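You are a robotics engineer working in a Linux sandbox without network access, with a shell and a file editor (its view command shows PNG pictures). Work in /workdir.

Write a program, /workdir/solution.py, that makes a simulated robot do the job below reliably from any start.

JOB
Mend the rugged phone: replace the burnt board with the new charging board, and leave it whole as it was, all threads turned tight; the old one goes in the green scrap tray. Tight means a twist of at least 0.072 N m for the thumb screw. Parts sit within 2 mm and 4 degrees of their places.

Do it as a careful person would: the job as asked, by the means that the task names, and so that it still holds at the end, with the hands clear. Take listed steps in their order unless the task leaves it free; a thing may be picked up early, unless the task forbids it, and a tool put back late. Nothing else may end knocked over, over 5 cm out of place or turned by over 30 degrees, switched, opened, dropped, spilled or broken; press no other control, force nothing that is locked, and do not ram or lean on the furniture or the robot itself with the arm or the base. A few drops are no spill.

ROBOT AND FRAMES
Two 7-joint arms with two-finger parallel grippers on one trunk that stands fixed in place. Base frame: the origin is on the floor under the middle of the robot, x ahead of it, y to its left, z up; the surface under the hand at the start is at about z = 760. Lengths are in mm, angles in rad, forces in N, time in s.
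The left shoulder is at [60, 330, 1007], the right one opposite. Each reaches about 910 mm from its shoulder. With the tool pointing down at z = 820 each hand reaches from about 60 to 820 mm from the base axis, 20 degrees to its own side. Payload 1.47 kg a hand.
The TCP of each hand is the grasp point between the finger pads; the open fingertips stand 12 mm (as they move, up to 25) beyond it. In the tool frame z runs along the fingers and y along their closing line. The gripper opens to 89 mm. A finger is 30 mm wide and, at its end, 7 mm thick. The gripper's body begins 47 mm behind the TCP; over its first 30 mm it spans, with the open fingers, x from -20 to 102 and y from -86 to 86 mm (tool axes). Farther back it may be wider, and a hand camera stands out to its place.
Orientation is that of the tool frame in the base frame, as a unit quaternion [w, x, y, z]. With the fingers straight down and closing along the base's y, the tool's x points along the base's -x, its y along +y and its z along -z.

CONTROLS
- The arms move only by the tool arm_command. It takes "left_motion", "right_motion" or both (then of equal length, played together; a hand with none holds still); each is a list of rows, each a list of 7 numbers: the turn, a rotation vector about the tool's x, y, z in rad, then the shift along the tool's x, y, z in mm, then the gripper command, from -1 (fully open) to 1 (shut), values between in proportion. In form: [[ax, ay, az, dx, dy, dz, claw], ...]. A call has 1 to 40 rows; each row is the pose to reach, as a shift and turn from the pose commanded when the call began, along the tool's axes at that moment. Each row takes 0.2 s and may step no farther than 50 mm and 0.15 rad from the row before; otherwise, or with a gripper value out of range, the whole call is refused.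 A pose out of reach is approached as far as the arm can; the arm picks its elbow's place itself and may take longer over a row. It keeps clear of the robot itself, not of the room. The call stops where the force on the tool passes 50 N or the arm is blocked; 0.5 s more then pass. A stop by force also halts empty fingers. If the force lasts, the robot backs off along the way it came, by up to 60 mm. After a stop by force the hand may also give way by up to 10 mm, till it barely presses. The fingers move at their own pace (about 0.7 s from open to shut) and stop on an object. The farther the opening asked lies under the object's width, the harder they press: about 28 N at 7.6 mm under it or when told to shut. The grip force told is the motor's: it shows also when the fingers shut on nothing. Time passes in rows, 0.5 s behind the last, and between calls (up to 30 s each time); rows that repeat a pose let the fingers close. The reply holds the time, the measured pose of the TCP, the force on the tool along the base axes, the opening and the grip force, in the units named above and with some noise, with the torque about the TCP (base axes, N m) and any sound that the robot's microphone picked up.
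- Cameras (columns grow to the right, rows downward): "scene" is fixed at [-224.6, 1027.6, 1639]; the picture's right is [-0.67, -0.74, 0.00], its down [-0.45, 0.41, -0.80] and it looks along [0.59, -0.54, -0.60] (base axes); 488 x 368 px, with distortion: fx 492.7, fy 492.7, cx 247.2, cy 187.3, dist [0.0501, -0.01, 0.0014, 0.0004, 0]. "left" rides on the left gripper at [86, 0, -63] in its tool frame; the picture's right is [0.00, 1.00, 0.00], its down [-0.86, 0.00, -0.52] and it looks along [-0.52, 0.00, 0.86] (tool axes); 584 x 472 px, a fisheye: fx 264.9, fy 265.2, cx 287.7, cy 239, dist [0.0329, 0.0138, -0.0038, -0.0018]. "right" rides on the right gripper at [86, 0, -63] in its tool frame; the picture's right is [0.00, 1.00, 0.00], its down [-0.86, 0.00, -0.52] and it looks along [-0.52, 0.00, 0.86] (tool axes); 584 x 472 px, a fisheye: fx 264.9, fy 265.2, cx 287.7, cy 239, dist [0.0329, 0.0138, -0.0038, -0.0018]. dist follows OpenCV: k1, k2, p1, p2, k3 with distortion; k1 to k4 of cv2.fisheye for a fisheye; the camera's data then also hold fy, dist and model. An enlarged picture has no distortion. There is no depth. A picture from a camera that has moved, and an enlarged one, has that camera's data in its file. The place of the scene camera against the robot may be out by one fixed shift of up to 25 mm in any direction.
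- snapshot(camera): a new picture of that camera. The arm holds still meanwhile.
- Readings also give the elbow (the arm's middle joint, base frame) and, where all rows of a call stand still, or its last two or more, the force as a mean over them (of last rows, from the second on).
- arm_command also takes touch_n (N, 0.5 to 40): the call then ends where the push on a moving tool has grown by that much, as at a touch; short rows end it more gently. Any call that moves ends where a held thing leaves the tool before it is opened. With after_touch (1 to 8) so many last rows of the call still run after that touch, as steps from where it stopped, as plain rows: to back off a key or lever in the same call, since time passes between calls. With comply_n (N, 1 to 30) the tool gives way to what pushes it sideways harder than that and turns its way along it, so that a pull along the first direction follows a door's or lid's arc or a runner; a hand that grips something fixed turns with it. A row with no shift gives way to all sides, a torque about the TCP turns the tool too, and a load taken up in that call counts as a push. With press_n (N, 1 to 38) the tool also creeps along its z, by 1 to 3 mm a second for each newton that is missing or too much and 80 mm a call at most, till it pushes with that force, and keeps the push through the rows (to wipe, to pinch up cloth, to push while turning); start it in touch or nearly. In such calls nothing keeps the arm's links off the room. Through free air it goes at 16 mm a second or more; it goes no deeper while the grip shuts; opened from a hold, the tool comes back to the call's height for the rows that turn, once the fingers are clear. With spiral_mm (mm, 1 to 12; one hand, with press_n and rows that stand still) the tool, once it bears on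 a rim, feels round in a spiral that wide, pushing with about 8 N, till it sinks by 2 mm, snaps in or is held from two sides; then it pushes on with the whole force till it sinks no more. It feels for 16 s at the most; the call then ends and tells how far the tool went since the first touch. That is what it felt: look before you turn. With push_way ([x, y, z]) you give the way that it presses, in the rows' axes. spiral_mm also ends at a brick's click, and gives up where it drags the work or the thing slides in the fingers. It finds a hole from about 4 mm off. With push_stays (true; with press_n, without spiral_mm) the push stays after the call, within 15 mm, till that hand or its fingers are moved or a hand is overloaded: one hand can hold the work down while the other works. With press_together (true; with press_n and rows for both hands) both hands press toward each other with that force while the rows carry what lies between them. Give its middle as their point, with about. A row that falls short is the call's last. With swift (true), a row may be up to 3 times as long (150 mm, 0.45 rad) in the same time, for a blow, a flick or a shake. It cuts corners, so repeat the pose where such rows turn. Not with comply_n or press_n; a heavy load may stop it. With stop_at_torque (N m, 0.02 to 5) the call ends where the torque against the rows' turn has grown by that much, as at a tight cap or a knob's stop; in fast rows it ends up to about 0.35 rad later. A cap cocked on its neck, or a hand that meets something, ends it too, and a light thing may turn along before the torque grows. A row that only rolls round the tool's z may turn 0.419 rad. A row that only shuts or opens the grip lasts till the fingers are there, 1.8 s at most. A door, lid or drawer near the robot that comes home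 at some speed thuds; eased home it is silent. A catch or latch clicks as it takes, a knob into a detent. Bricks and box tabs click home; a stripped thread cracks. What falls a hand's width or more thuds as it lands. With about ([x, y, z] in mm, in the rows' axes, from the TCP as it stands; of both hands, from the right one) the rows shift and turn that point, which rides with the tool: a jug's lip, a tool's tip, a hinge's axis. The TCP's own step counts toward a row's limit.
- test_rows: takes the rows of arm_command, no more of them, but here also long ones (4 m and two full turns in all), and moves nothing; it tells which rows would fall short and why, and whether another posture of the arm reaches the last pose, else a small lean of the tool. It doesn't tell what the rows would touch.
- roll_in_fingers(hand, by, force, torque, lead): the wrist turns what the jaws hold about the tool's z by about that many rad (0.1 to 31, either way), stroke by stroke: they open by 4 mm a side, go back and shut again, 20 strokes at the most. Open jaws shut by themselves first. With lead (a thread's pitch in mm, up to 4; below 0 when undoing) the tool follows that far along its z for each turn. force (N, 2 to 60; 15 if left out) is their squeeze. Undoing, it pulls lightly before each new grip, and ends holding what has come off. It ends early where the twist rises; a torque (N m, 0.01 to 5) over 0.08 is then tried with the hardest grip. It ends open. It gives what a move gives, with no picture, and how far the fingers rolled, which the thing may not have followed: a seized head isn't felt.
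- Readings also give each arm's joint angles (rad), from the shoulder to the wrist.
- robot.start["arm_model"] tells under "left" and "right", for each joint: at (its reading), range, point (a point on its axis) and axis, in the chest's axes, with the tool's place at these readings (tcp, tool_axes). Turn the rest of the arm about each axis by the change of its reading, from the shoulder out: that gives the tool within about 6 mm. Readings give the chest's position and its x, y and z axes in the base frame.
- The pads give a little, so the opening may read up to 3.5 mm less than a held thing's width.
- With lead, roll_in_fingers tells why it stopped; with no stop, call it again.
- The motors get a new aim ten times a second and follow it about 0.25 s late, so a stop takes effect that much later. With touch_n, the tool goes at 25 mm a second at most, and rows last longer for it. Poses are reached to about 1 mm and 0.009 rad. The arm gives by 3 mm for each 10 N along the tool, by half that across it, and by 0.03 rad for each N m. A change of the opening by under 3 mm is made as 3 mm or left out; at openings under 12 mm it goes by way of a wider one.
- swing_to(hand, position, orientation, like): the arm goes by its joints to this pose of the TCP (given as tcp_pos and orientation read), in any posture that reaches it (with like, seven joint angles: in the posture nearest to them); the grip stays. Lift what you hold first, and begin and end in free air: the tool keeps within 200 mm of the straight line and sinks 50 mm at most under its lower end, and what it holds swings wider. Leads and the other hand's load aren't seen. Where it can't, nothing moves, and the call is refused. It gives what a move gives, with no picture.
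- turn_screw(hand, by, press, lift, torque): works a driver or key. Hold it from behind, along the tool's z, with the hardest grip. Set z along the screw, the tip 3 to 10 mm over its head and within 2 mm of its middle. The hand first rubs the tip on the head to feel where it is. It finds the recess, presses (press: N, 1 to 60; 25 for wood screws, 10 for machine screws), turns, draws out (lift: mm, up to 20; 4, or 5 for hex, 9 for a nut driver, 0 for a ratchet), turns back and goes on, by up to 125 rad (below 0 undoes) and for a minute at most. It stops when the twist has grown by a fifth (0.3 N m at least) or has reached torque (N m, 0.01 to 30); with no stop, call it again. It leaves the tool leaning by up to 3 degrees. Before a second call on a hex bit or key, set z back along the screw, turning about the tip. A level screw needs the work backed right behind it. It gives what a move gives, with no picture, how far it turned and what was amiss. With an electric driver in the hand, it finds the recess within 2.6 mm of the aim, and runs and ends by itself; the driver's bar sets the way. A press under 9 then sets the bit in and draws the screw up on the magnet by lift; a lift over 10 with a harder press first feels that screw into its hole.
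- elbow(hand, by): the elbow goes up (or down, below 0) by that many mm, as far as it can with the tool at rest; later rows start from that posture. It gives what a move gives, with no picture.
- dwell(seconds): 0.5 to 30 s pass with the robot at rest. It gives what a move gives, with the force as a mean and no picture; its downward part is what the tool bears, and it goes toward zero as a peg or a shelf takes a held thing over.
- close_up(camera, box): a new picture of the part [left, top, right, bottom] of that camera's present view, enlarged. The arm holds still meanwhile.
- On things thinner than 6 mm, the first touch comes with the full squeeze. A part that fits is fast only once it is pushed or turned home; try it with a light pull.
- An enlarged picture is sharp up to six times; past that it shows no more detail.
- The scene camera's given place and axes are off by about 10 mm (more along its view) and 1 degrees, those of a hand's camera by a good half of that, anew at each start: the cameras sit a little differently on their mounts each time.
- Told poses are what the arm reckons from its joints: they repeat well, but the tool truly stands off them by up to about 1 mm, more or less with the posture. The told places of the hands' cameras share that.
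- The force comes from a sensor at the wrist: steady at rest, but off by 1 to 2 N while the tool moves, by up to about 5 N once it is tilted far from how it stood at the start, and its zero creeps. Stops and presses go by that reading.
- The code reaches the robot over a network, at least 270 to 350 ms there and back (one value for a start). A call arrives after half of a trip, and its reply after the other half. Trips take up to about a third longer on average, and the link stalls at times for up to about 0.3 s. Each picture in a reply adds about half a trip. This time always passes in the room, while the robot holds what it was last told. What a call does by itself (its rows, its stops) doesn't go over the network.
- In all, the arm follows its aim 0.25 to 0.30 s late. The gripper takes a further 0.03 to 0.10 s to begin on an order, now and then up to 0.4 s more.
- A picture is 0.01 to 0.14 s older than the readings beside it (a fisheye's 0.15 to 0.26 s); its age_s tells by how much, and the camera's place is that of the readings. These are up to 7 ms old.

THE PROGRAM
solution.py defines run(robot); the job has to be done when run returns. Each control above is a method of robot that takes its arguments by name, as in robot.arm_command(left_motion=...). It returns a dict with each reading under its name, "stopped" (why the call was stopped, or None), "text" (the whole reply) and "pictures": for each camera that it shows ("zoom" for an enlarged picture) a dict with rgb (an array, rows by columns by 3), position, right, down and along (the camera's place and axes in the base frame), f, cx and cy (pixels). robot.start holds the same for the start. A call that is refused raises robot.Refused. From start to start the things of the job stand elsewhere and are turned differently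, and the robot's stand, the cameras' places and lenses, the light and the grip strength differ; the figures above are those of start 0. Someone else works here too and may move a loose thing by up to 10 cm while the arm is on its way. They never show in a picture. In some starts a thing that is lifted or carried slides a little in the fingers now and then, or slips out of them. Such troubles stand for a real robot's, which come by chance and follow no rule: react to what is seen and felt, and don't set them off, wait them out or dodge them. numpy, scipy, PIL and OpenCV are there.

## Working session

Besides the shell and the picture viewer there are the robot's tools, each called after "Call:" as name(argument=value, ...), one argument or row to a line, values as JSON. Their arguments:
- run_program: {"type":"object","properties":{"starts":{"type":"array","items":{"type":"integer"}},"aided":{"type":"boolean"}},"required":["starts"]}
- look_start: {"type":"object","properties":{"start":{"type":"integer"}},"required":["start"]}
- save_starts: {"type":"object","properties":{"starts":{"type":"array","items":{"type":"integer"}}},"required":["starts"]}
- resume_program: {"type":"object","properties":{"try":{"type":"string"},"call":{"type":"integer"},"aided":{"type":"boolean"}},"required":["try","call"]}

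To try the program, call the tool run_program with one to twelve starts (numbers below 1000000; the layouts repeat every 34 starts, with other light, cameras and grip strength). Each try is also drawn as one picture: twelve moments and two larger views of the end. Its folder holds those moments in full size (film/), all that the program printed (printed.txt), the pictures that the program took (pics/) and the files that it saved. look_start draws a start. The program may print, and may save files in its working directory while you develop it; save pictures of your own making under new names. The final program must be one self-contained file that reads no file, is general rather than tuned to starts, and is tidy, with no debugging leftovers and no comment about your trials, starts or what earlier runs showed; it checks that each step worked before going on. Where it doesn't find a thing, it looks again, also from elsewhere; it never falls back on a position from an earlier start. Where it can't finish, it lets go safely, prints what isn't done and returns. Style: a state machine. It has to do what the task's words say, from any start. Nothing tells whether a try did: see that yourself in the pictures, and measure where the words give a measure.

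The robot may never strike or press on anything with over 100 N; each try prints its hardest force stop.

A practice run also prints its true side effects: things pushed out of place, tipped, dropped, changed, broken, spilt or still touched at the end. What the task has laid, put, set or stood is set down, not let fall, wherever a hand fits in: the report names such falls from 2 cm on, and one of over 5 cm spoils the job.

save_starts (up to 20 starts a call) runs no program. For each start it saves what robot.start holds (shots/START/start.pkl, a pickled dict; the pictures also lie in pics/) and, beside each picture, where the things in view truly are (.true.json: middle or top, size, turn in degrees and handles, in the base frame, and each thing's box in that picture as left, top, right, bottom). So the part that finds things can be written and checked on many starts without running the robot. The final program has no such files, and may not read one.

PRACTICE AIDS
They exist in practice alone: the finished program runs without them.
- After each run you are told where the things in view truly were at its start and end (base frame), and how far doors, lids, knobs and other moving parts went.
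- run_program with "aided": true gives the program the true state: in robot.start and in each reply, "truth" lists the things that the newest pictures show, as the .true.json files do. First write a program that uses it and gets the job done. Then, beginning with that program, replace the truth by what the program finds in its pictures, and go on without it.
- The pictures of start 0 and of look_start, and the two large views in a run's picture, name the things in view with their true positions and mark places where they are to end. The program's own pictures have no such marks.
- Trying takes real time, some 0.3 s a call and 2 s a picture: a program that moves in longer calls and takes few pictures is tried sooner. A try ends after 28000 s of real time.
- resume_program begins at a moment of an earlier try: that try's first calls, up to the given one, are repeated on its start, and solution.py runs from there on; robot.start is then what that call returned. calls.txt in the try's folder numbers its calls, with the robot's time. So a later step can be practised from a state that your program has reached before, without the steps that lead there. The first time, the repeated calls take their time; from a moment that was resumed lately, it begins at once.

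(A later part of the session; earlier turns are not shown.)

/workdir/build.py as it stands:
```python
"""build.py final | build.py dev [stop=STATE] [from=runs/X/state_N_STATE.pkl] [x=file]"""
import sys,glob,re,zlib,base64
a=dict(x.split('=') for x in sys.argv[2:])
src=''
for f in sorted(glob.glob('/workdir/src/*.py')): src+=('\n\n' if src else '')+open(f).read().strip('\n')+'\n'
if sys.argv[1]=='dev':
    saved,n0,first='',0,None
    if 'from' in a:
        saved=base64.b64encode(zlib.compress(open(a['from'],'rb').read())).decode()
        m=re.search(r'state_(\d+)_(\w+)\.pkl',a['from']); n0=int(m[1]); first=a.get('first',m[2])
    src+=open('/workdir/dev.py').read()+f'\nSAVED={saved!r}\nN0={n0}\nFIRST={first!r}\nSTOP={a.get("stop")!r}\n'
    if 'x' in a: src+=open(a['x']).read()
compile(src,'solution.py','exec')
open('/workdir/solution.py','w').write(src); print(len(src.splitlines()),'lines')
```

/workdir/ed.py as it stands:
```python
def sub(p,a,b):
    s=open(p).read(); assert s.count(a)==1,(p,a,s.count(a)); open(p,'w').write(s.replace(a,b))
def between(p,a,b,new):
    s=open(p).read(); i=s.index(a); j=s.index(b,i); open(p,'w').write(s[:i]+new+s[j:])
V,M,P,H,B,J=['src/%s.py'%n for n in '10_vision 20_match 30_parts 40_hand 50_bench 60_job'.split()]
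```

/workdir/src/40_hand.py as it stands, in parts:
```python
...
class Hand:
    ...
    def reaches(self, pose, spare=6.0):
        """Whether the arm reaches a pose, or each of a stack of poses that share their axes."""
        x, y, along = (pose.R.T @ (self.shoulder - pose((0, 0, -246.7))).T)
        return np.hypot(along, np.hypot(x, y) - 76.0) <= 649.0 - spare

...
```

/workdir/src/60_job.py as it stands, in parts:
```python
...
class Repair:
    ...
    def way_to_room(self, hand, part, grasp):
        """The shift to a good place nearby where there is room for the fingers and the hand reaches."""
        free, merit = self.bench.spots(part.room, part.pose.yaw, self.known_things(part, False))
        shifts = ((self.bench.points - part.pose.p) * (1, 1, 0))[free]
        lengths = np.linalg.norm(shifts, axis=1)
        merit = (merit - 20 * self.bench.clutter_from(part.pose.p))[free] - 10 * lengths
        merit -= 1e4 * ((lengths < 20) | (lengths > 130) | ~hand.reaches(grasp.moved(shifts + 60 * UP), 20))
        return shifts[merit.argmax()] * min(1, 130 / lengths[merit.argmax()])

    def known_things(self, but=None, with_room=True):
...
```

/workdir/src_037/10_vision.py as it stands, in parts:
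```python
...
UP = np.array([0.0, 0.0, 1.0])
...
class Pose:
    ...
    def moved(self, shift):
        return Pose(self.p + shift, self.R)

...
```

```bash
cd /workdir && for s in 143 144 147 152; do echo == $s; grep -A22 "PRETEND" runs/039_start$s/log.txt | grep "PRETEND\|WAY\|TRUE \(charg\|thick\|speaker\|back\|thumb\)\|press_n" | sed -e "s/{'press_n.*}//" | cut -c1-130 | head -40; done
```

```text
== 143
PRETEND new board 98
WAY [-70.54  42.99  -0.  ]
  #194 t418 r 21r[  0.     0.     0.   -25.93 -42.14 -12.47   1.  ]  -> [663.9, -14.1, 794.6] F[1.2, -0.4, 2.4] Mz 0.00 w0.0/22 j7
      TRUE charging board [667.0, -18.0, 763.0] -112.0 0
  #195 t421 r 13r[  0.     0.     0.   -16.05 -26.08  -7.72   1.  ]  -> [636.4, 3.1, 794.5] F[1.4, -0.5, 2.6] Mz 0.00 w0.0/22 j7 0
      TRUE charging board [644.0, -1.0, 763.0] -112.0 0
      TRUE charging board [643.0, -2.0, 763.0] -112.0 0
      TRUE charging board [644.0, -1.0, 763.0] -112.0 0
PRETEND speaker 163
WAY [-0.05  0.09 -0.  ]
  #224 t470 r 1r[ 0.    0.    0.   -0.05 -0.09 -0.03  1.  ]  -> [641.0, -373.9, 797.7] F[0.1, -0.4, 1.7] Mz 0.00 w0.0/23 j7 -0.24 
      TRUE speaker box [638.0, -365.0, 764.0] -90.0 11
      TRUE speaker box [638.0, -364.0, 776.0] -90.0 11
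      TRUE speaker box [662.0, -248.0, 808.0] -104.0 1
PRETEND battery 156
WAY [-0.14  1.12 -0.  ]
  #253 t521 r 1r[ 0.    0.    0.   -0.34 -1.06 -0.17  1.  ]  -> [641.1, -462.9, 797.3] F[0.7, -1.3, 1.4] Mz 0.00 w0.0/22 j7 -0.25 
      TRUE thick battery [638.0, -461.0, 764.0] -90.0 0
      TRUE thick battery [638.0, -462.0, 776.0] -90.0 0
      TRUE thick battery [640.0, -461.0, 764.0] -91.0 0
PRETEND back shell 57
WAY [-23.59  60.62  -0.  ]
      TRUE back shell [634.0, -715.0, 773.0] -90.0 0
  #308 t618 r 21r[  0.     0.    -0.   -37.34 -28.97 -18.05   1.  ]  -> [618.4, -671.8, 814.6] F[0.9, -2.5, 3.7] Mz -0.01 w0.0/22 
      TRUE back shell [616.0, -670.0, 773.0] -90.0 0
  #309 t620 r 6r[ -0.    -0.     0.   -10.67  -8.28  -5.16   1.  ]  -> [613.2, -658.2, 814.5] F[0.8, -2.0, 3.0] Mz 0.01 w0.0/22 j7
      TRUE back shell [611.0, -657.0, 773.0] -91.0 0
      TRUE back shell [610.0, -655.0, 773.0] -91.0 0
PRETEND upper thumb screw 170
      TRUE thumb screw [601.0, -88.0, 780.0] 52.0 0
      TRUE thumb screw [601.0, -87.0, 825.0] 52.0 0
      TRUE thumb screw [602.0, -87.0, 825.0] 52.0 0
      TRUE thumb screw [602.0, -86.0, 776.0] 52.0 0
      TRUE thumb screw [601.0, -86.0, 768.0] 52.0 0
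PRETEND lower thumb screw 161
      TRUE thumb screw [621.0, -547.0, 768.0] 58.0 2
      TRUE thumb screw [621.0, -547.0, 780.0] 58.0 2
      TRUE thumb screw [621.0, -546.0, 825.0] 58.0 2
      TRUE thumb screw [621.0, -546.0, 776.0] 58.0 2
      TRUE thumb screw [621.0, -546.0, 768.0] 58.0 2
== 144
PRETEND new board 208
WAY [-31.45 -53.54  -0.  ]
  #196 t431 r 21r[  0.     0.     0.   -42.14  23.04 -20.34   1.  ]  -> [523.5, -55.1, 794.4] F[0.6, 1.1, 3.6] Mz 0.01 w0.0/22 j7 
      TRUE charging board [527.0, -49.0, 763.0] -90.0 0
  #197 t433 r 4r[-0.   -0.    0.   -8.03  4.39 -3.87  1.  ]  -> [518.0, -63.6, 794.2] F[-0.2, 0.9, 4.0] Mz 0.02 w0.0/22 j7 -0.25  
      TRUE charging board [523.0, -57.0, 763.0] -90.0 0
      TRUE charging board [522.0, -57.0, 763.0] -90.0 0
      TRUE charging board [522.0, -57.0, 774.0] -90.0 0
PRETEND speaker 243
WAY [-0.02 -0.04 -0.  ]
      TRUE speaker box [535.0, -442.0, 764.0] -90.0 12
  #226 t481 r 1r[ 0.    0.    0.   -0.01  0.04 -0.    1.  ]  -> [538.5, -450.7, 797.5] F[-0.4, -0.6, 2.1] Mz 0.04 w0.0/22 j7 -0.28
      TRUE speaker box [535.0, -441.0, 764.0] -90.0 12
      TRUE speaker box [535.0, -442.0, 764.0] -90.0 12
      TRUE speaker box [535.0, -441.0, 775.0] -90.0 12
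PRETEND battery 95
WAY [-59.89   8.3   -0.  ]
  #255 t540 r 21r[  0.     0.     0.   -39.75 -25.15 -19.15   1.  ]  -> [621.1, -82.3, 797.4] F[1.4, -1.0, 2.9] Mz 0.05 w0.0/22 j7
      TRUE thick battery [621.0, -83.0, 764.0] -88.0 0
  #256 t542 r 4r[-0.    0.    0.   -7.57 -4.79 -3.65  1.  ]  -> [609.7, -80.0, 797.3] F[-0.2, -0.6, 3.4] Mz 0.03 w0.0/22 j7 -0.00 
      TRUE thick battery [610.0, -80.0, 764.0] -88.0 0
      TRUE thick battery [609.0, -81.0, 764.0] -88.0 0
      TRUE thick battery [609.0, -80.0, 764.0] -88.0 0
PRETEND back shell 204
WAY [-11.74 100.05  -0.  ]
  #285 t594 r 21r[ -0.     0.     0.   -28.76 -40.54 -13.87   1.  ]  -> [519.6, -565.1, 814.4] F[0.3, -2.2, 2.1] Mz 0.05 w0.0/22 j
      TRUE back shell [519.0, -565.0, 773.0] -89.0 0
  #286 t599 r 20r[  0.    -0.    -0.   -27.39 -38.61 -13.21   1.  ]  -> [513.9, -517.0, 814.3] F[-0.3, -2.4, 3.1] Mz 0.06 w0.0/22 
      TRUE back shell [513.0, -517.0, 773.0] -88.0 0
      TRUE back shell [512.0, -516.0, 773.0] -88.0 0
PRETEND upper thumb screw 95
      TRUE thumb screw [643.0, -1.0, 768.0] 125.0 2
      TRUE thumb screw [644.0, -1.0, 780.0] 125.0 2
      TRUE thumb screw [644.0, -2.0, 825.0] 125.0 2
      TRUE thumb screw [645.0, -2.0, 778.0] 125.0 2
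      TRUE thumb screw [645.0, -2.0, 768.0] 125.0 2
      TRUE thumb screw [645.0, -2.0, 768.0] 125.0 0
PRETEND lower thumb screw 292
      TRUE thumb screw [614.0, -185.0, 800.0] 59.0 0
      TRUE thumb screw [507.0, -182.0, 768.0] 88.0 0
== 147
PRETEND new board 136
WAY [ 1.86  0.48 -0.  ]
      TRUE charging board [637.0, -218.0, 763.0] -90.0 0
  #199 t451 r 1r[ 0.    0.    0.    1.73 -0.12  0.84  1.  ]  -> [641.2, -217.3, 794.6] F[-0.1, 0.0, 2.2] Mz -0.02 w0.0/22 j7 0.27 
      TRUE charging board [638.0, -218.0, 763.0] -90.0 0
      TRUE charging board [638.0, -218.0, 775.0] -90.0 0
PRETEND speaker 169
WAY [-0.1   0.15 -0.  ]
  #231 t521 r 1r[ 0.    0.    0.   -0.09 -0.15 -0.04  1.  ]  -> [641.0, -318.1, 797.8] F[-0.4, -0.3, 2.8] Mz -0.02 w0.0/23 j7 -0.0
      TRUE speaker box [638.0, -310.0, 764.0] -90.0 12
      TRUE speaker box [638.0, -309.0, 776.0] -90.0 12
PRETEND battery 165
WAY [-0.18 -0.31 -0.  ]
      TRUE thick battery [634.0, -441.0, 764.0] -90.0 0
  #260 t575 r 1r[ 0.    0.    0.   -0.11  0.34 -0.05  1.  ]  -> [637.1, -442.0, 797.3] F[-0.3, -0.2, 2.6] Mz -0.02 w0.0/22 j7 -0.1
      TRUE thick battery [634.0, -441.0, 777.0] -90.0 0
      TRUE thick battery [704.0, -96.0, 807.0] -52.0 0
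PRETEND back shell 130
WAY [-0.21 -0.19 -0.  ]
      TRUE back shell [622.0, -586.0, 773.0] -90.0 0
  #290 t630 r 1r[ 0.    0.    0.   -0.11  0.26 -0.05  1.  ]  -> [625.2, -587.2, 814.5] F[-0.2, -0.4, 2.7] Mz 0.00 w0.0/21 j7 -0.21
      TRUE back shell [621.0, -586.0, 773.0] -90.0 0
PRETEND upper thumb screw 181
      TRUE thumb screw [609.0, -137.0, 768.0] 162.0 2
      TRUE thumb screw [610.0, -138.0, 780.0] 162.0 2
      TRUE thumb screw [609.0, -139.0, 824.0] 162.0 2
      TRUE thumb screw [609.0, -138.0, 824.0] 162.0 2
      TRUE thumb screw [610.0, -138.0, 776.0] 162.0 2
      TRUE thumb screw [609.0, -138.0, 768.0] 162.0 2
      TRUE thumb screw [609.0, -138.0, 768.0] 162.0 0
PRETEND lower thumb screw 71
      TRUE thumb screw [750.0, -279.0, 768.0] -148.0 1
      TRUE thumb screw [750.0, -279.0, 779.0] -148.0 1
      TRUE thumb screw [749.0, -279.0, 825.0] -148.0 1
      TRUE thumb screw [749.0, -278.0, 825.0] -148.0 1
      TRUE thumb screw [750.0, -278.0, 776.0] -148.0 1
      TRUE thumb screw [750.0, -278.0, 768.0] -148.0 1
      TRUE thumb screw [750.0, -279.0, 768.0] -148.0 0
== 152
PRETEND new board 199
WAY [ 4.13 -1.89 -0.  ]
      TRUE charging board [576.0, -236.0, 763.0] -90.0 0
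  #202 t440 r 2r[0.   0.   0.   3.35 2.59 1.62 1.  ]  -> [581.3, -236.9, 794.4] F[-1.2, 0.0, 2.7] Mz 0.01 w0.0/22 j7 0.50  
      TRUE charging board [578.0, -237.0, 763.0] -90.0 0
      TRUE charging board [579.0, -238.0, 763.0] -90.0 0
      TRUE charging board [579.0, -239.0, 775.0] -90.0 0
PRETEND speaker 183
WAY [ 0.01 -0.38 -0.  ]
  #235 t513 r 1r[-0.    0.   -0.    0.01  0.38  0.01  1.  ]  -> [606.5, -330.1, 797.4] F[-0.5, -0.4, 2.3] Mz 0.01 w0.0/23 j7 0.21 
      TRUE speaker box [600.0, -321.0, 764.0] -67.0 12
      TRUE speaker box [599.0, -321.0, 776.0] -67.0 12
PRETEND battery 214
WAY [-0.7   0.06 -0.  ]
      TRUE thick battery [584.0, -437.0, 764.0] -90.0 0
  #264 t564 r 1r[-0.    0.   -0.   -0.63  0.08 -0.3   1.  ]  -> [586.9, -438.8, 797.3] F[-0.1, -0.6, 2.4] Mz 0.02 w0.0/21 j7 0.09 
      TRUE thick battery [584.0, -437.0, 776.0] -90.0 0
      TRUE thick battery [662.0, -146.0, 807.0] -47.0 0
PRETEND back shell 185
WAY [-0.07 -0.61 -0.  ]
      TRUE back shell [567.0, -574.0, 773.0] -90.0 0
  #294 t621 r 1r[0.   0.   0.   0.18 0.58 0.09 1.  ]  -> [570.6, -575.1, 814.4] F[-0.2, 0.0, 2.7] Mz 0.01 w0.0/22 j7 -0.04  
      TRUE back shell [568.0, -574.0, 773.0] -90.0 0
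      TRUE back shell [567.0, -574.0, 773.0] -90.0 0
PRETEND upper thumb screw 249
      TRUE thumb screw [551.0, -178.0, 768.0] 100.0 0
      TRUE thumb screw [551.0, -179.0, 780.0] 100.0 0
      TRUE thumb screw [550.0, -178.0, 825.0] 100.0 0
      TRUE thumb screw [551.0, -178.0, 825.0] 100.0 0
      TRUE thumb screw [551.0, -177.0, 776.0] 100.0 0
      TRUE thumb screw [552.0, -178.0, 768.0] 100.0 0
PRETEND lower thumb screw 83
      TRUE thumb screw [740.0, -294.0, 781.0] 117.0 0
      TRUE thumb screw [738.0, -294.0, 825.0] 117.0 0
      TRUE thumb screw [739.0, -294.0, 825.0] 117.0 0
      TRUE thumb screw [739.0, -294.0, 776.0] 117.0 0
      TRUE thumb screw [739.0, -294.0, 768.0] 117.0 0
```

```bash
cd /workdir && cat > e3.py <<'EOF'
from ed import *
sub(J, '''        merit -= 1e4 * ((lengths < 20) | (lengths > 130) | ~hand.reaches(grasp.moved(shifts + 60 * UP), 20))
        return shifts[merit.argmax()] * min(1, 130 / lengths[merit.argmax()])
''', '''        best = np.argmax(merit - 1e4 * (lengths < 20) - 1e4 * ~hand.reaches(grasp.moved(shifts + 60 * UP), 20))
        return shifts[best] * min(1, 130 / lengths[best])
''')
EOF
python3 e3.py && sed -i 's/CHAOS_P, CHAOS_MAX, CHAOS_SCREWS = .*/CHAOS_P, CHAOS_MAX, CHAOS_SCREWS = 0.35, 4, False/' xchaos.py && python3 build.py dev x=xchaos.py stop=SCREWS_IN
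```

```text
2011 lines
```

Call:
run_program(
  starts=[153,154,155,156,157,158,159,160,161,162,163,164],
  aided=true,
)

```text
start 153: the program ran to its end; ended at 603 s after 297 calls; force stops 0; side effects: none; picture: runs/040_start153/film.png
truly, at the start (base frame, mm): phone holder middle [582.0, -161.0, 769.0], turned -62.0 degrees; rugged phone middle [582.0, -161.0, 783.0], turned -62.0 degrees; charging board middle [769.0, 107.0, 774.0], turned -87.0 degrees; back shell middle [582.0, -161.0, 794.0], turned -62.0 degrees; thumb screw middle [546.0, -93.0, 797.0], turned -62.0 degrees; thumb screw middle [617.0, -229.0, 797.0], turned -62.0 degrees; green scrap tray top [547.0, 86.0, 764.0], turned -81.0 degrees; scrap tray middle [547.0, 86.0, 772.0], turned -81.0 degrees; spare part tray middle [765.0, 72.0, 767.0], turned -87.0 degrees; rugged phone leaflet middle [706.0, 390.0, 893.0], turned -93.0 degrees
truly, at the end (base frame, mm): phone holder middle [582.0, -161.0, 769.0], turned -62.0 degrees; rugged phone middle [582.0, -160.0, 783.0], turned -62.0 degrees; charging board middle [608.0, -210.0, 784.0], turned -62.0 degrees; back shell middle [582.0, -160.0, 794.0], turned -62.0 degrees; thumb screw middle [681.0, -82.0, 768.0], turned 169.0 degrees; thumb screw middle [698.0, -278.0, 768.0], turned 101.0 degrees; burnt board middle [546.0, 84.0, 767.0], turned -160.0 degrees; green scrap tray top [547.0, 86.0, 764.0], turned -81.0 degrees; rugged phone leaflet middle [706.0, 390.0, 893.0], turned -93.0 degrees; red cloth middle [659.0, -518.0, 786.0], its own corners [[668.0, -439.0, 762.0], [680.0, -523.0, 775.0], [609.0, -587.0, 760.0], [589.0, -621.0, 812.0]], 22% lying open
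truly, parts that move: charger switch turns from -12 (shut) to 12 (open) degrees: -12 at the start, -12 to -12 on the way, -12 at the end; temperature dial turns from 0 (shut) to 120 (open) degrees: 0 at the start, 0 to 0 on the way, 0 at the end; warming plate switch turns from -12 (shut) to 12 (open) degrees: -12 at the start, -12 to -12 on the way, -12 at the end; battery clip turns from 0 (shut) to 100 (open) degrees: -0 at the start, -0 to -0 on the way, -0 at the end; wallet flap turns from 178 (shut) to 0 (open) degrees: 0 at the start, 0 to 0 on the way, 0 at the end; tweezer leg turns from 0 (shut) to 3 (open) degrees: -0 at the start, -0 to -0 on the way, -0 at the end
While fetching the new board: the new board slipped out of the fingers
While taking out the battery: the battery slipped out of the fingers
The phone is mended.

start 154: the program ran to its end; ended at 731 s after 362 calls; force stops 0; side effects: none; picture: runs/040_start154/film.png
truly, at the start (base frame, mm): phone holder middle [614.0, -146.0, 769.0], turned -81.0 degrees; rugged phone middle [614.0, -146.0, 783.0], turned -81.0 degrees; charging board middle [762.0, 131.0, 774.0], turned -82.0 degrees; back shell middle [614.0, -146.0, 794.0], turned -81.0 degrees; thumb screw middle [602.0, -70.0, 797.0], turned -81.0 degrees; thumb screw middle [626.0, -222.0, 797.0], turned -81.0 degrees; green scrap tray top [580.0, 96.0, 764.0], turned -97.0 degrees; scrap tray middle [580.0, 96.0, 772.0], turned -97.0 degrees; rugged phone leaflet middle [678.0, 433.0, 893.0], turned -81.0 degrees; spare part tray middle [761.0, 95.0, 767.0], turned -82.0 degrees
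truly, at the end (base frame, mm): phone holder middle [614.0, -146.0, 769.0], turned -81.0 degrees; rugged phone middle [614.0, -145.0, 783.0], turned -81.0 degrees; charging board middle [623.0, -201.0, 784.0], turned -81.0 degrees; back shell middle [615.0, -145.0, 794.0], turned -81.0 degrees; thumb screw middle [502.0, -105.0, 768.0], turned 56.0 degrees; thumb screw middle [695.0, -297.0, 768.0], turned 77.0 degrees; burnt board middle [578.0, 94.0, 767.0], turned -170.0 degrees; green scrap tray top [580.0, 96.0, 764.0], turned -97.0 degrees; rugged phone leaflet middle [678.0, 433.0, 893.0], turned -81.0 degrees; red cloth middle [659.0, -468.0, 786.0], its own corners [[667.0, -390.0, 762.0], [680.0, -473.0, 775.0], [609.0, -537.0, 760.0], [589.0, -571.0, 812.0]], 22% lying open
truly, parts that move: charger switch turns from -12 (shut) to 12 (open) degrees: -12 at the start, -12 to -12 on the way, -12 at the end; warming plate switch turns from -12 (shut) to 12 (open) degrees: -12 at the start, -12 to -12 on the way, -12 at the end; temperature dial turns from 0 (shut) to 120 (open) degrees: 0 at the start, 0 to 0 on the way, 0 at the end; battery clip turns from 0 (shut) to 100 (open) degrees: -0 at the start, -0 to -0 on the way, -0 at the end; wallet flap turns from 178 (shut) to 0 (open) degrees: 0 at the start, 0 to 0 on the way, 0 at the end; tweezer leg turns from 0 (shut) to 3 (open) degrees: -0 at the start, -0 to -0 on the way, -0 at the end
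While fetching the new board: the new board slipped out of the fingers
While fitting the speaker: the speaker slipped out of the fingers
While fitting the speaker: the fingers met something beside the speaker
While fitting the battery: the battery slipped out of the fingers
While fitting the back shell: the back shell slipped out of the fingers
The phone is mended.

start 155: the program ran to its end; ended at 628 s after 328 calls; force stops 0; side effects: none; picture: runs/040_start155/film.png
truly, at the start (base frame, mm): phone holder middle [588.0, -273.0, 769.0], turned -125.0 degrees; rugged phone middle [588.0, -273.0, 783.0], turned -125.0 degrees; charging board middle [754.0, 124.0, 774.0], turned -79.0 degrees; back shell middle [588.0, -273.0, 794.0], turned -125.0 degrees; thumb screw middle [632.0, -210.0, 797.0], turned -125.0 degrees; thumb screw middle [544.0, -337.0, 797.0], turned -125.0 degrees; green scrap tray top [602.0, 8.0, 764.0], turned 83.0 degrees; scrap tray middle [602.0, 8.0, 772.0], turned 83.0 degrees; red cloth middle [659.0, -518.0, 786.0], its own corners [[668.0, -439.0, 762.0], [680.0, -522.0, 775.0], [609.0, -587.0, 760.0], [589.0, -621.0, 812.0]], 22% lying open; spare part tray middle [755.0, 88.0, 767.0], turned -79.0 degrees; screw dish middle [765.0, -375.0, 767.0], turned -90.0 degrees
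truly, at the end (base frame, mm): phone holder middle [588.0, -273.0, 769.0], turned -125.0 degrees; rugged phone middle [588.0, -274.0, 783.0], turned -125.0 degrees; charging board middle [556.0, -320.0, 784.0], turned -125.0 degrees; back shell middle [587.0, -274.0, 794.0], turned -125.0 degrees; thumb screw middle [660.0, -126.0, 768.0], turned 75.0 degrees; thumb screw middle [513.0, -167.0, 768.0], turned -175.0 degrees; burnt board middle [596.0, 3.0, 767.0], turned -170.0 degrees; green scrap tray top [602.0, 8.0, 764.0], turned 83.0 degrees; rugged phone leaflet middle [657.0, 432.0, 893.0], turned -97.0 degrees; red cloth middle [659.0, -518.0, 786.0], its own corners [[667.0, -440.0, 762.0], [680.0, -523.0, 775.0], [609.0, -587.0, 760.0], [588.0, -620.0, 813.0]], 22% lying open
truly, parts that move: charger switch turns from -12 (shut) to 12 (open) degrees: -12 at the start, -12 to -12 on the way, -12 at the end; temperature dial turns from 0 (shut) to 120 (open) degrees: 0 at the start, 0 to 0 on the way, 0 at the end; warming plate switch turns from -12 (shut) to 12 (open) degrees: -12 at the start, -12 to -12 on the way, -12 at the end; battery clip turns from 0 (shut) to 100 (open) degrees: -0 at the start, -0 to -0 on the way, -0 at the end; tweezer leg turns from 0 (shut) to 3 (open) degrees: -0 at the start, -0 to -0 on the way, -0 at the end; wallet flap turns from 178 (shut) to 0 (open) degrees: 0 at the start, 0 to 0 on the way, 0 at the end
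While fetching the new board: the new board slipped out of the fingers
While fetching the new board: the new board slipped out of the fingers
While putting the burnt board in the scrap tray: the burnt board slipped out of the fingers
While fitting the new board: the new board slipped out of the fingers
The phone is mended.

start 156: the program ran to its end; ended at 715 s after 374 calls; force stops 0; side effects: none; picture: runs/040_start156/film.png
truly, at the start (base frame, mm): phone holder middle [610.0, -150.0, 769.0], turned -119.0 degrees; rugged phone middle [610.0, -150.0, 783.0], turned -119.0 degrees; charging board middle [770.0, 107.0, 774.0], turned -109.0 degrees; back shell middle [610.0, -150.0, 794.0], turned -119.0 degrees; thumb screw middle [648.0, -83.0, 797.0], turned -119.0 degrees; thumb screw middle [573.0, -217.0, 797.0], turned -119.0 degrees; green scrap tray top [596.0, 87.0, 764.0], turned -81.0 degrees; scrap tray middle [596.0, 87.0, 772.0], turned -81.0 degrees; rugged phone leaflet middle [649.0, 397.0, 893.0], turned -84.0 degrees; spare part tray middle [753.0, 75.0, 767.0], turned -109.0 degrees
truly, at the end (base frame, mm): phone holder middle [610.0, -150.0, 769.0], turned -119.0 degrees; rugged phone middle [611.0, -150.0, 783.0], turned -119.0 degrees; charging board middle [583.0, -198.0, 784.0], turned -119.0 degrees; back shell middle [610.0, -149.0, 794.0], turned -119.0 degrees; thumb screw middle [531.0, -31.0, 768.0], turned 93.0 degrees; thumb screw middle [511.0, -83.0, 768.0], turned 124.0 degrees; burnt board middle [586.0, 85.0, 767.0], turned -160.0 degrees; green scrap tray top [596.0, 87.0, 764.0], turned -81.0 degrees; rugged phone leaflet middle [649.0, 397.0, 893.0], turned -84.0 degrees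; red cloth middle [659.0, -518.0, 786.0], its own corners [[667.0, -441.0, 762.0], [680.0, -523.0, 775.0], [609.0, -587.0, 760.0], [589.0, -621.0, 812.0]], 22% lying open
truly, parts that move: charger switch turns from -12 (shut) to 12 (open) degrees: -12 at the start, -12 to -12 on the way, -12 at the end; temperature dial turns from 0 (shut) to 120 (open) degrees: 0 at the start, 0 to 0 on the way, 0 at the end; warming plate switch turns from -12 (shut) to 12 (open) degrees: -12 at the start, -12 to -12 on the way, -12 at the end; battery clip turns from 0 (shut) to 100 (open) degrees: -0 at the start, -0 to -0 on the way, -0 at the end; tweezer leg turns from 0 (shut) to 3 (open) degrees: -0 at the start, -0 to -0 on the way, -0 at the end; wallet flap turns from 178 (shut) to 0 (open) degrees: 0 at the start, 0 to 0 on the way, 0 at the end
While fetching the new board: the new board slipped out of the fingers
While fetching the new board: the fingers met something beside the new board
While fetching the new board: the fingers met something beside the new board
While fetching the new board: the new board slipped out of the fingers
While taking out the speaker: the speaker slipped out of the fingers
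While putting the burnt board in the scrap tray: the burnt board slipped out of the fingers
While fitting the battery: the battery slipped out of the fingers
The phone is mended.

start 157: the program ran to its end; ended at 682 s after 355 calls; force stops 0; side effects: none; picture: runs/040_start157/film.png
truly, at the start (base frame, mm): phone holder middle [718.0, -281.0, 769.0], turned -99.0 degrees; rugged phone middle [718.0, -281.0, 783.0], turned -99.0 degrees; charging board middle [867.0, 127.0, 774.0], turned -99.0 degrees; back shell middle [718.0, -281.0, 794.0], turned -99.0 degrees; thumb screw middle [730.0, -205.0, 797.0], turned -99.0 degrees; thumb screw middle [705.0, -358.0, 797.0], turned -99.0 degrees; green scrap tray top [652.0, 74.0, 764.0], turned -109.0 degrees; scrap tray middle [652.0, 74.0, 772.0], turned -109.0 degrees
truly, at the end (base frame, mm): phone holder middle [718.0, -281.0, 769.0], turned -99.0 degrees; rugged phone middle [718.0, -282.0, 783.0], turned -99.0 degrees; charging board middle [709.0, -338.0, 784.0], turned -99.0 degrees; back shell middle [718.0, -282.0, 794.0], turned -99.0 degrees; thumb screw middle [614.0, -154.0, 768.0], turned 78.0 degrees; thumb screw middle [718.0, -114.0, 768.0], turned 122.0 degrees; burnt board middle [647.0, 75.0, 767.0], turned -180.0 degrees; green scrap tray top [652.0, 74.0, 764.0], turned -109.0 degrees
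truly, parts that move: charger switch turns from -12 (shut) to 12 (open) degrees: -12 at the start, -12 to -12 on the way, -12 at the end; temperature dial turns from 0 (shut) to 120 (open) degrees: 0 at the start, 0 to 0 on the way, 0 at the end; warming plate switch turns from -12 (shut) to 12 (open) degrees: -12 at the start, -12 to -12 on the way, -12 at the end; wallet flap turns from 178 (shut) to 0 (open) degrees: 0 at the start, 0 to 0 on the way, 0 at the end; tweezer leg turns from 0 (shut) to 3 (open) degrees: -0 at the start, -0 to -0 on the way, -0 at the end; battery clip turns from 0 (shut) to 100 (open) degrees: -0 at the start, -0 to -0 on the way, -0 at the end
While fetching the new board: the new board slipped out of the fingers
While fetching the new board: the fingers met something beside the new board
While fetching the new board: the new board slipped out of the fingers
While fetching the new board: the fingers met something beside the new board
While fetching the new board: the new board slipped out of the fingers
While fetching the new board: the fingers met something beside the new board
While taking out the speaker: the speaker slipped out of the fingers
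While fitting the battery: the fingers met something beside the battery
The phone is mended.

start 158: the program ran to its end; ended at 680 s after 346 calls; force stops 0; side effects: none; picture: runs/040_start158/film.png
truly, at the start (base frame, mm): phone holder middle [615.0, -133.0, 769.0], turned -68.0 degrees; rugged phone middle [615.0, -133.0, 783.0], turned -68.0 degrees; charging board middle [769.0, 177.0, 774.0], turned -124.0 degrees; back shell middle [615.0, -133.0, 794.0], turned -68.0 degrees; thumb screw middle [585.0, -62.0, 797.0], turned -68.0 degrees; thumb screw middle [644.0, -205.0, 797.0], turned -68.0 degrees; green scrap tray top [550.0, 125.0, 764.0], turned -88.0 degrees; scrap tray middle [550.0, 125.0, 772.0], turned -88.0 degrees; red cloth middle [659.0, -418.0, 786.0], its own corners [[668.0, -339.0, 762.0], [680.0, -423.0, 775.0], [609.0, -487.0, 760.0], [589.0, -521.0, 812.0]], 22% lying open; spare part tray middle [745.0, 151.0, 767.0], turned -124.0 degrees; screw dish middle [765.0, -275.0, 767.0], turned -90.0 degrees
truly, at the end (base frame, mm): phone holder middle [614.0, -134.0, 769.0], turned -68.0 degrees; rugged phone middle [614.0, -133.0, 783.0], turned -68.0 degrees; charging board middle [635.0, -185.0, 784.0], turned -68.0 degrees; back shell middle [614.0, -133.0, 794.0], turned -68.0 degrees; thumb screw middle [639.0, 49.0, 768.0], turned 135.0 degrees; thumb screw middle [670.0, -9.0, 768.0], turned 105.0 degrees; burnt board middle [547.0, 123.0, 767.0], turned -160.0 degrees; green scrap tray top [550.0, 125.0, 764.0], turned -88.0 degrees; rugged phone leaflet middle [653.0, 526.0, 893.0], turned -89.0 degrees; red cloth middle [659.0, -418.0, 786.0], its own corners [[667.0, -340.0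, 762.0], [680.0, -423.0, 775.0], [609.0, -487.0, 760.0], [588.0, -521.0, 812.0]], 22% lying open
truly, parts that move: charger switch turns from -12 (shut) to 12 (open) degrees: -12 at the start, -12 to -12 on the way, -12 at the end; warming plate switch turns from -12 (shut) to 12 (open) degrees: -12 at the start, -12 to -12 on the way, -12 at the end; battery clip turns from 0 (shut) to 100 (open) degrees: -0 at the start, -0 to -0 on the way, -0 at the end; temperature dial turns from 0 (shut) to 120 (open) degrees: 0 at the start, 0 to 0 on the way, 0 at the end; wallet flap turns from 178 (shut) to 0 (open) degrees: 0 at the start, 0 to 0 on the way, 0 at the end
While fetching the new board: the fingers met something beside the new board
While taking out the battery: the battery slipped out of the fingers
While taking out the speaker: the speaker slipped out of the fingers
While putting the burnt board in the scrap tray: the burnt board slipped out of the fingers
While fitting the back shell: the back shell slipped out of the fingers
The phone is mended.

start 159: the program ran to its end; ended at 2440 s after 856 calls; force stops 0; side effects: none; picture: runs/040_start159/film.png
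truly, at the start (base frame, mm): phone holder middle [539.0, -305.0, 769.0], turned -81.0 degrees; rugged phone middle [539.0, -305.0, 783.0], turned -81.0 degrees; charging board middle [686.0, 88.0, 774.0], turned -85.0 degrees; back shell middle [539.0, -305.0, 794.0], turned -81.0 degrees; thumb screw middle [527.0, -229.0, 797.0], turned -81.0 degrees; thumb screw middle [551.0, -381.0, 797.0], turned -81.0 degrees; green scrap tray top [516.0, 58.0, 764.0], turned -109.0 degrees; scrap tray middle [516.0, 58.0, 772.0], turned -109.0 degrees; red cloth middle [609.0, -518.0, 786.0], its own corners [[618.0, -439.0, 762.0], [630.0, -522.0, 775.0], [559.0, -587.0, 760.0], [539.0, -621.0, 812.0]], 22% lying open; screw dish middle [715.0, -375.0, 767.0], turned -90.0 degrees; spare part tray middle [683.0, 52.0, 767.0], turned -85.0 degrees
truly, at the end (base frame, mm): phone holder middle [539.0, -305.0, 769.0], turned -81.0 degrees; rugged phone middle [539.0, -305.0, 783.0], turned -81.0 degrees; charging board middle [548.0, -360.0, 784.0], turned -81.0 degrees; speaker box middle [534.0, -411.0, 777.0], turned -73.0 degrees; thick battery middle [470.0, -136.0, 764.0], turned -90.0 degrees; back shell middle [539.0, -506.0, 774.0], turned 154.0 degrees; thumb screw middle [635.0, -190.0, 768.0], turned 165.0 degrees; thumb screw middle [643.0, -254.0, 768.0], turned 161.0 degrees; burnt board middle [510.0, 57.0, 767.0], turned -180.0 degrees; green scrap tray top [516.0, 58.0, 764.0], turned -109.0 degrees; rugged phone leaflet middle [613.0, 437.0, 893.0], turned -107.0 degrees; red cloth middle [612.0, -521.0, 773.0], its own corners [[618.0, -430.0, 777.0], [637.0, -522.0, 761.0], [558.0, -587.0, 760.0], [569.0, -597.0, 811.0]], 22% lying open
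truly, parts that move: charger switch turns from -12 (shut) to 12 (open) degrees: -12 at the start, -12 to -12 on the way, -12 at the end; temperature dial turns from 0 (shut) to 120 (open) degrees: 0 at the start, 0 to 0 on the way, 0 at the end; warming plate switch turns from -12 (shut) to 12 (open) degrees: -12 at the start, -12 to -12 on the way, -12 at the end; battery clip turns from 0 (shut) to 100 (open) degrees: -0 at the start, -0 to -0 on the way, -0 at the end; wallet flap turns from 178 (shut) to 0 (open) degrees: 0 at the start, 0 to 0 on the way, 0 at the end; tweezer leg turns from 0 (shut) to 3 (open) degrees: -0 at the start, -0 to -0 on the way, -0 at the end
While taking off the back shell: the back shell slipped out of the fingers
While fitting the speaker: the speaker slipped out of the fingers
While fitting the speaker: the speaker is nowhere in sight
While fitting the speaker: the speaker is nowhere in sight
While fitting the speaker: the speaker is nowhere in sight
While fitting the speaker: the speaker is nowhere in sight
While fitting the speaker: the speaker is nowhere in sight
While fitting the speaker: the speaker is nowhere in sight
While fitting the speaker: the speaker is nowhere in sight
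While fitting the speaker: the speaker is nowhere in sight
While fitting the speaker: the speaker is nowhere in sight
Not done: fitting the speaker; fitting the battery; fitting the back shell; starting the thumb screws; tightening the thumb screws

start 160: the program ran to its end; ended at 708 s after 354 calls; force stops 0; side effects: none; picture: runs/040_start160/film.png
truly, at the start (base frame, mm): phone holder middle [628.0, -93.0, 769.0], turned -97.0 degrees; rugged phone middle [628.0, -93.0, 783.0], turned -97.0 degrees; charging board middle [782.0, 223.0, 774.0], turned -95.0 degrees; back shell middle [628.0, -93.0, 794.0], turned -97.0 degrees; thumb screw middle [638.0, -17.0, 797.0], turned -97.0 degrees; thumb screw middle [619.0, -170.0, 797.0], turned -97.0 degrees; green scrap tray top [555.0, 115.0, 764.0], turned -105.0 degrees; scrap tray middle [555.0, 115.0, 772.0], turned -105.0 degrees
truly, at the end (base frame, mm): phone holder middle [629.0, -93.0, 769.0], turned -97.0 degrees; rugged phone middle [628.0, -94.0, 783.0], turned -97.0 degrees; charging board middle [621.0, -150.0, 784.0], turned -97.0 degrees; back shell middle [628.0, -94.0, 794.0], turned -97.0 degrees; thumb screw middle [509.0, -126.0, 768.0], turned 43.0 degrees; thumb screw middle [509.0, -183.0, 768.0], turned 51.0 degrees; burnt board middle [548.0, 112.0, 767.0], turned -180.0 degrees; green scrap tray top [555.0, 115.0, 764.0], turned -105.0 degrees; red cloth middle [658.0, -422.0, 780.0], its own corners [[669.0, -330.0, 770.0], [683.0, -419.0, 773.0], [609.0, -487.0, 760.0], [600.0, -522.0, 775.0]], 22% lying open; rugged phone leaflet middle [701.0, 506.0, 893.0], turned -99.0 degrees
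truly, parts that move: charger switch turns from -12 (shut) to 12 (open) degrees: -12 at the start, -12 to -12 on the way, -12 at the end; warming plate switch turns from -12 (shut) to 12 (open) degrees: -12 at the start, -12 to -12 on the way, -12 at the end; battery clip turns from 0 (shut) to 100 (open) degrees: -0 at the start, -0 to -0 on the way, -0 at the end; temperature dial turns from 0 (shut) to 120 (open) degrees: 0 at the start, 0 to 0 on the way, 0 at the end; wallet flap turns from 178 (shut) to 0 (open) degrees: 0 at the start, 0 to 0 on the way, 0 at the end; tweezer leg turns from 0 (shut) to 3 (open) degrees: -0 at the start, -0 to -0 on the way, -0 at the end
While taking off the back shell: the back shell slipped out of the fingers
While fitting the new board: the new board slipped out of the fingers
While fitting the new board: the fingers missed the new board
While fitting the new board: the new board slipped out of the fingers
While fitting the battery: the battery slipped out of the fingers
The phone is mended.

start 161: the program ran to its end; ended at 2425 s after 812 calls; force stops 0; side effects: none; picture: runs/040_start161/film.png
truly, at the start (base frame, mm): phone holder middle [544.0, -92.0, 769.0], turned -100.0 degrees; rugged phone middle [544.0, -92.0, 783.0], turned -100.0 degrees; charging board middle [694.0, 173.0, 774.0], turned -81.0 degrees; back shell middle [544.0, -92.0, 794.0], turned -100.0 degrees; thumb screw middle [558.0, -16.0, 797.0], turned -100.0 degrees; thumb screw middle [531.0, -168.0, 797.0], turned -100.0 degrees; green scrap tray top [529.0, 140.0, 764.0], turned -86.0 degrees; scrap tray middle [529.0, 140.0, 772.0], turned -86.0 degrees; spare part tray middle [694.0, 137.0, 767.0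], turned -81.0 degrees; rugged phone leaflet middle [641.0, 464.0, 893.0], turned -103.0 degrees
truly, at the end (base frame, mm): phone holder middle [545.0, -92.0, 769.0], turned -100.0 degrees; rugged phone middle [545.0, -92.0, 783.0], turned -100.0 degrees; charging board middle [486.0, -311.0, 763.0], turned -89.0 degrees; speaker box middle [552.0, -245.0, 766.0], turned 64.0 degrees; thick battery middle [473.0, -240.0, 764.0], turned -90.0 degrees; back shell middle [497.0, -425.0, 773.0], turned -90.0 degrees; thumb screw middle [617.0, 62.0, 768.0], turned 100.0 degrees; thumb screw middle [640.0, -182.0, 768.0], turned 94.0 degrees; burnt board middle [535.0, -147.0, 784.0], turned -100.0 degrees; green scrap tray top [529.0, 140.0, 764.0], turned -86.0 degrees; rugged phone leaflet middle [641.0, 464.0, 893.0], turned -103.0 degrees; red cloth middle [609.0, -468.0, 786.0], its own corners [[617.0, -391.0, 762.0], [630.0, -473.0, 775.0], [559.0, -537.0, 760.0], [538.0, -571.0, 812.0]], 22% lying open; scrap tray middle [529.0, 140.0, 772.0], turned -86.0 degrees
truly, parts that move: charger switch turns from -12 (shut) to 12 (open) degrees: -12 at the start, -12 to -12 on the way, -12 at the end; warming plate switch turns from -12 (shut) to 12 (open) degrees: -12 at the start, -12 to -12 on the way, -12 at the end; temperature dial turns from 0 (shut) to 120 (open) degrees: 0 at the start, 0 to 0 on the way, 0 at the end; battery clip turns from 0 (shut) to 100 (open) degrees: -0 at the start, -0 to -0 on the way, -0 at the end; wallet flap turns from 178 (shut) to 0 (open) degrees: 0 at the start, 0 to 0 on the way, 0 at the end; tweezer leg turns from 0 (shut) to 3 (open) degrees: -0 at the start, -0 to -0 on the way, -0 at the end
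While taking out the battery: the battery slipped out of the fingers
While taking out the battery: the battery slipped out of the fingers
While taking out the speaker: the speaker slipped out of the fingers
While taking out the speaker: the speaker is nowhere in sight
While taking out the speaker: the speaker is nowhere in sight
While taking out the speaker: the speaker is nowhere in sight
While taking out the speaker: the speaker is nowhere in sight
While taking out the speaker: the speaker is nowhere in sight
While taking out the speaker: the speaker is nowhere in sight
While taking out the speaker: the speaker is nowhere in sight
While taking out the speaker: the speaker is nowhere in sight
While taking out the speaker: the speaker is nowhere in sight
Not done: taking out the speaker; putting the burnt board in the scrap tray; fitting the new board; fitting the speaker; fitting the battery; fitting the back shell; starting the thumb screws; tightening the thumb screws

start 162: the program ran to its end; ended at 575 s after 285 calls; force stops 0; side effects: none; picture: runs/040_start162/film.png
truly, at the start (base frame, mm): phone holder middle [647.0, -170.0, 769.0], turned -75.0 degrees; rugged phone middle [647.0, -170.0, 783.0], turned -75.0 degrees; charging board middle [786.0, 200.0, 774.0], turned -88.0 degrees; back shell middle [647.0, -170.0, 794.0], turned -75.0 degrees; thumb screw middle [627.0, -96.0, 797.0], turned -75.0 degrees; thumb screw middle [667.0, -245.0, 797.0], turned -75.0 degrees; green scrap tray top [636.0, 190.0, 764.0], turned -80.0 degrees; scrap tray middle [636.0, 190.0, 772.0], turned -80.0 degrees
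truly, at the end (base frame, mm): phone holder middle [647.0, -170.0, 769.0], turned -75.0 degrees; rugged phone middle [648.0, -170.0, 783.0], turned -75.0 degrees; charging board middle [662.0, -224.0, 784.0], turned -75.0 degrees; back shell middle [648.0, -169.0, 794.0], turned -75.0 degrees; thumb screw middle [587.0, -22.0, 768.0], turned 87.0 degrees; thumb screw middle [575.0, -552.0, 768.0], turned 101.0 degrees; burnt board middle [630.0, 189.0, 767.0], turned -150.0 degrees; green scrap tray top [636.0, 190.0, 764.0], turned -80.0 degrees
truly, parts that move: charger switch turns from -12 (shut) to 12 (open) degrees: -12 at the start, -12 to -12 on the way, -12 at the end; warming plate switch turns from -12 (shut) to 12 (open) degrees: -12 at the start, -12 to -12 on the way, -12 at the end; temperature dial turns from 0 (shut) to 120 (open) degrees: 0 at the start, 0 to 0 on the way, 0 at the end; battery clip turns from 0 (shut) to 100 (open) degrees: -0 at the start, -0 to -0 on the way, -0 at the end; tweezer leg turns from 0 (shut) to 3 (open) degrees: -0 at the start, -0 to -0 on the way, -0 at the end; wallet flap turns from 178 (shut) to 0 (open) degrees: 0 at the start, 0 to 0 on the way, 0 at the end
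While taking off the back shell: the back shell slipped out of the fingers
While taking out the battery: the battery slipped out of the fingers
The phone is mended.

start 163: the program ran to its end; ended at 639 s after 333 calls; force stops 0; side effects: none; picture: runs/040_start163/film.png
truly, at the start (base frame, mm): phone holder middle [669.0, -232.0, 769.0], turned -78.0 degrees; rugged phone middle [669.0, -232.0, 783.0], turned -78.0 degrees; charging board middle [869.0, 103.0, 774.0], turned -88.0 degrees; back shell middle [669.0, -232.0, 794.0], turned -78.0 degrees; thumb screw middle [652.0, -156.0, 797.0], turned -78.0 degrees; thumb screw middle [685.0, -307.0, 797.0], turned -78.0 degrees; green scrap tray top [652.0, 57.0, 764.0], turned -77.0 degrees; scrap tray middle [652.0, 57.0, 772.0], turned -77.0 degrees
truly, at the end (base frame, mm): phone holder middle [669.0, -232.0, 769.0], turned -78.0 degrees; rugged phone middle [669.0, -232.0, 783.0], turned -78.0 degrees; charging board middle [681.0, -287.0, 784.0], turned -78.0 degrees; back shell middle [669.0, -232.0, 794.0], turned -78.0 degrees; thumb screw middle [741.0, -366.0, 768.0], turned 92.0 degrees; thumb screw middle [613.0, -594.0, 768.0], turned 87.0 degrees; burnt board middle [647.0, 55.0, 767.0], turned -150.0 degrees; green scrap tray top [652.0, 57.0, 764.0], turned -77.0 degrees
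truly, parts that move: charger switch turns from -12 (shut) to 12 (open) degrees: -12 at the start, -12 to -12 on the way, -12 at the end; temperature dial turns from 0 (shut) to 120 (open) degrees: 0 at the start, 0 to 0 on the way, 0 at the end; warming plate switch turns from -12 (shut) to 12 (open) degrees: -12 at the start, -12 to -12 on the way, -12 at the end; tweezer leg turns from 0 (shut) to 3 (open) degrees: -0 at the start, -0 to -0 on the way, -0 at the end; wallet flap turns from 178 (shut) to 0 (open) degrees: 0 at the start, 0 to 0 on the way, 0 at the end; battery clip turns from 0 (shut) to 100 (open) degrees: -0 at the start, -0 to -0 on the way, -0 at the end
While fetching the new board: the new board slipped out of the fingers
While fetching the new board: the new board slipped out of the fingers
While fetching the new board: the new board slipped out of the fingers
While taking out the speaker: the speaker slipped out of the fingers
While taking out the speaker: the fingers missed the speaker
The phone is mended.

start 164: the program ran to its end; ended at 1367 s after 546 calls; force stops 0; side effects: none; picture: runs/040_start164/film.png
truly, at the start (base frame, mm): phone holder middle [580.0, -145.0, 769.0], turned -76.0 degrees; rugged phone middle [580.0, -145.0, 783.0], turned -76.0 degrees; charging board middle [692.0, 153.0, 774.0], turned -80.0 degrees; back shell middle [580.0, -145.0, 794.0], turned -76.0 degrees; thumb screw middle [561.0, -71.0, 797.0], turned -76.0 degrees; thumb screw middle [598.0, -220.0, 797.0], turned -76.0 degrees; green scrap tray top [534.0, 127.0, 764.0], turned -98.0 degrees; scrap tray middle [534.0, 127.0, 772.0], turned -98.0 degrees; red cloth middle [609.0, -468.0, 786.0], its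 own corners [[618.0, -389.0, 762.0], [630.0, -473.0, 775.0], [559.0, -537.0, 760.0], [539.0, -571.0, 812.0]], 22% lying open; spare part tray middle [693.0, 118.0, 767.0], turned -80.0 degrees; screw dish middle [715.0, -325.0, 767.0], turned -90.0 degrees; rugged phone leaflet middle [629.0, 456.0, 893.0], turned -91.0 degrees
truly, at the end (base frame, mm): phone holder middle [579.0, -146.0, 769.0], turned -76.0 degrees; rugged phone middle [579.0, -145.0, 783.0], turned -76.0 degrees; charging board middle [593.0, -199.0, 784.0], turned -76.0 degrees; back shell middle [580.0, -145.0, 794.0], turned -76.0 degrees; thumb screw middle [617.0, 29.0, 768.0], turned 135.0 degrees; thumb screw middle [452.0, -102.0, 768.0], turned 97.0 degrees; burnt board middle [528.0, 127.0, 767.0], turned -170.0 degrees; green scrap tray top [534.0, 127.0, 764.0], turned -98.0 degrees; rugged phone leaflet middle [629.0, 456.0, 893.0], turned -91.0 degrees; red cloth middle [609.0, -468.0, 786.0], its own corners [[617.0, -391.0, 762.0], [630.0, -473.0, 775.0], [559.0, -537.0, 760.0], [538.0, -571.0, 812.0]], 22% lying open; scrap tray middle [534.0, 127.0, 772.0], turned -98.0 degrees
truly, parts that move: charger switch turns from -12 (shut) to 12 (open) degrees: -12 at the start, -12 to -12 on the way, -12 at the end; warming plate switch turns from -12 (shut) to 12 (open) degrees: -12 at the start, -12 to -12 on the way, -12 at the end; temperature dial turns from 0 (shut) to 120 (open) degrees: 0 at the start, 0 to 0 on the way, 0 at the end; battery clip turns from 0 (shut) to 100 (open) degrees: -0 at the start, -0 to -0 on the way, -0 at the end; wallet flap turns from 178 (shut) to 0 (open) degrees: 0 at the start, 0 to 0 on the way, 0 at the end; tweezer leg turns from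 0 (shut) to 3 (open) degrees: -0 at the start, -0 to -0 on the way, -0 at the end
While fetching the new board: the new board slipped out of the fingers
While fitting the speaker: the speaker slipped out of the fingers
While fitting the speaker: the speaker slipped out of the fingers
While fitting the speaker: the speaker is nowhere in sight
While fitting the speaker: the speaker is nowhere in sight
While fitting the speaker: the speaker is nowhere in sight
While fitting the speaker: the speaker slipped out of the fingers
The phone is mended.
```

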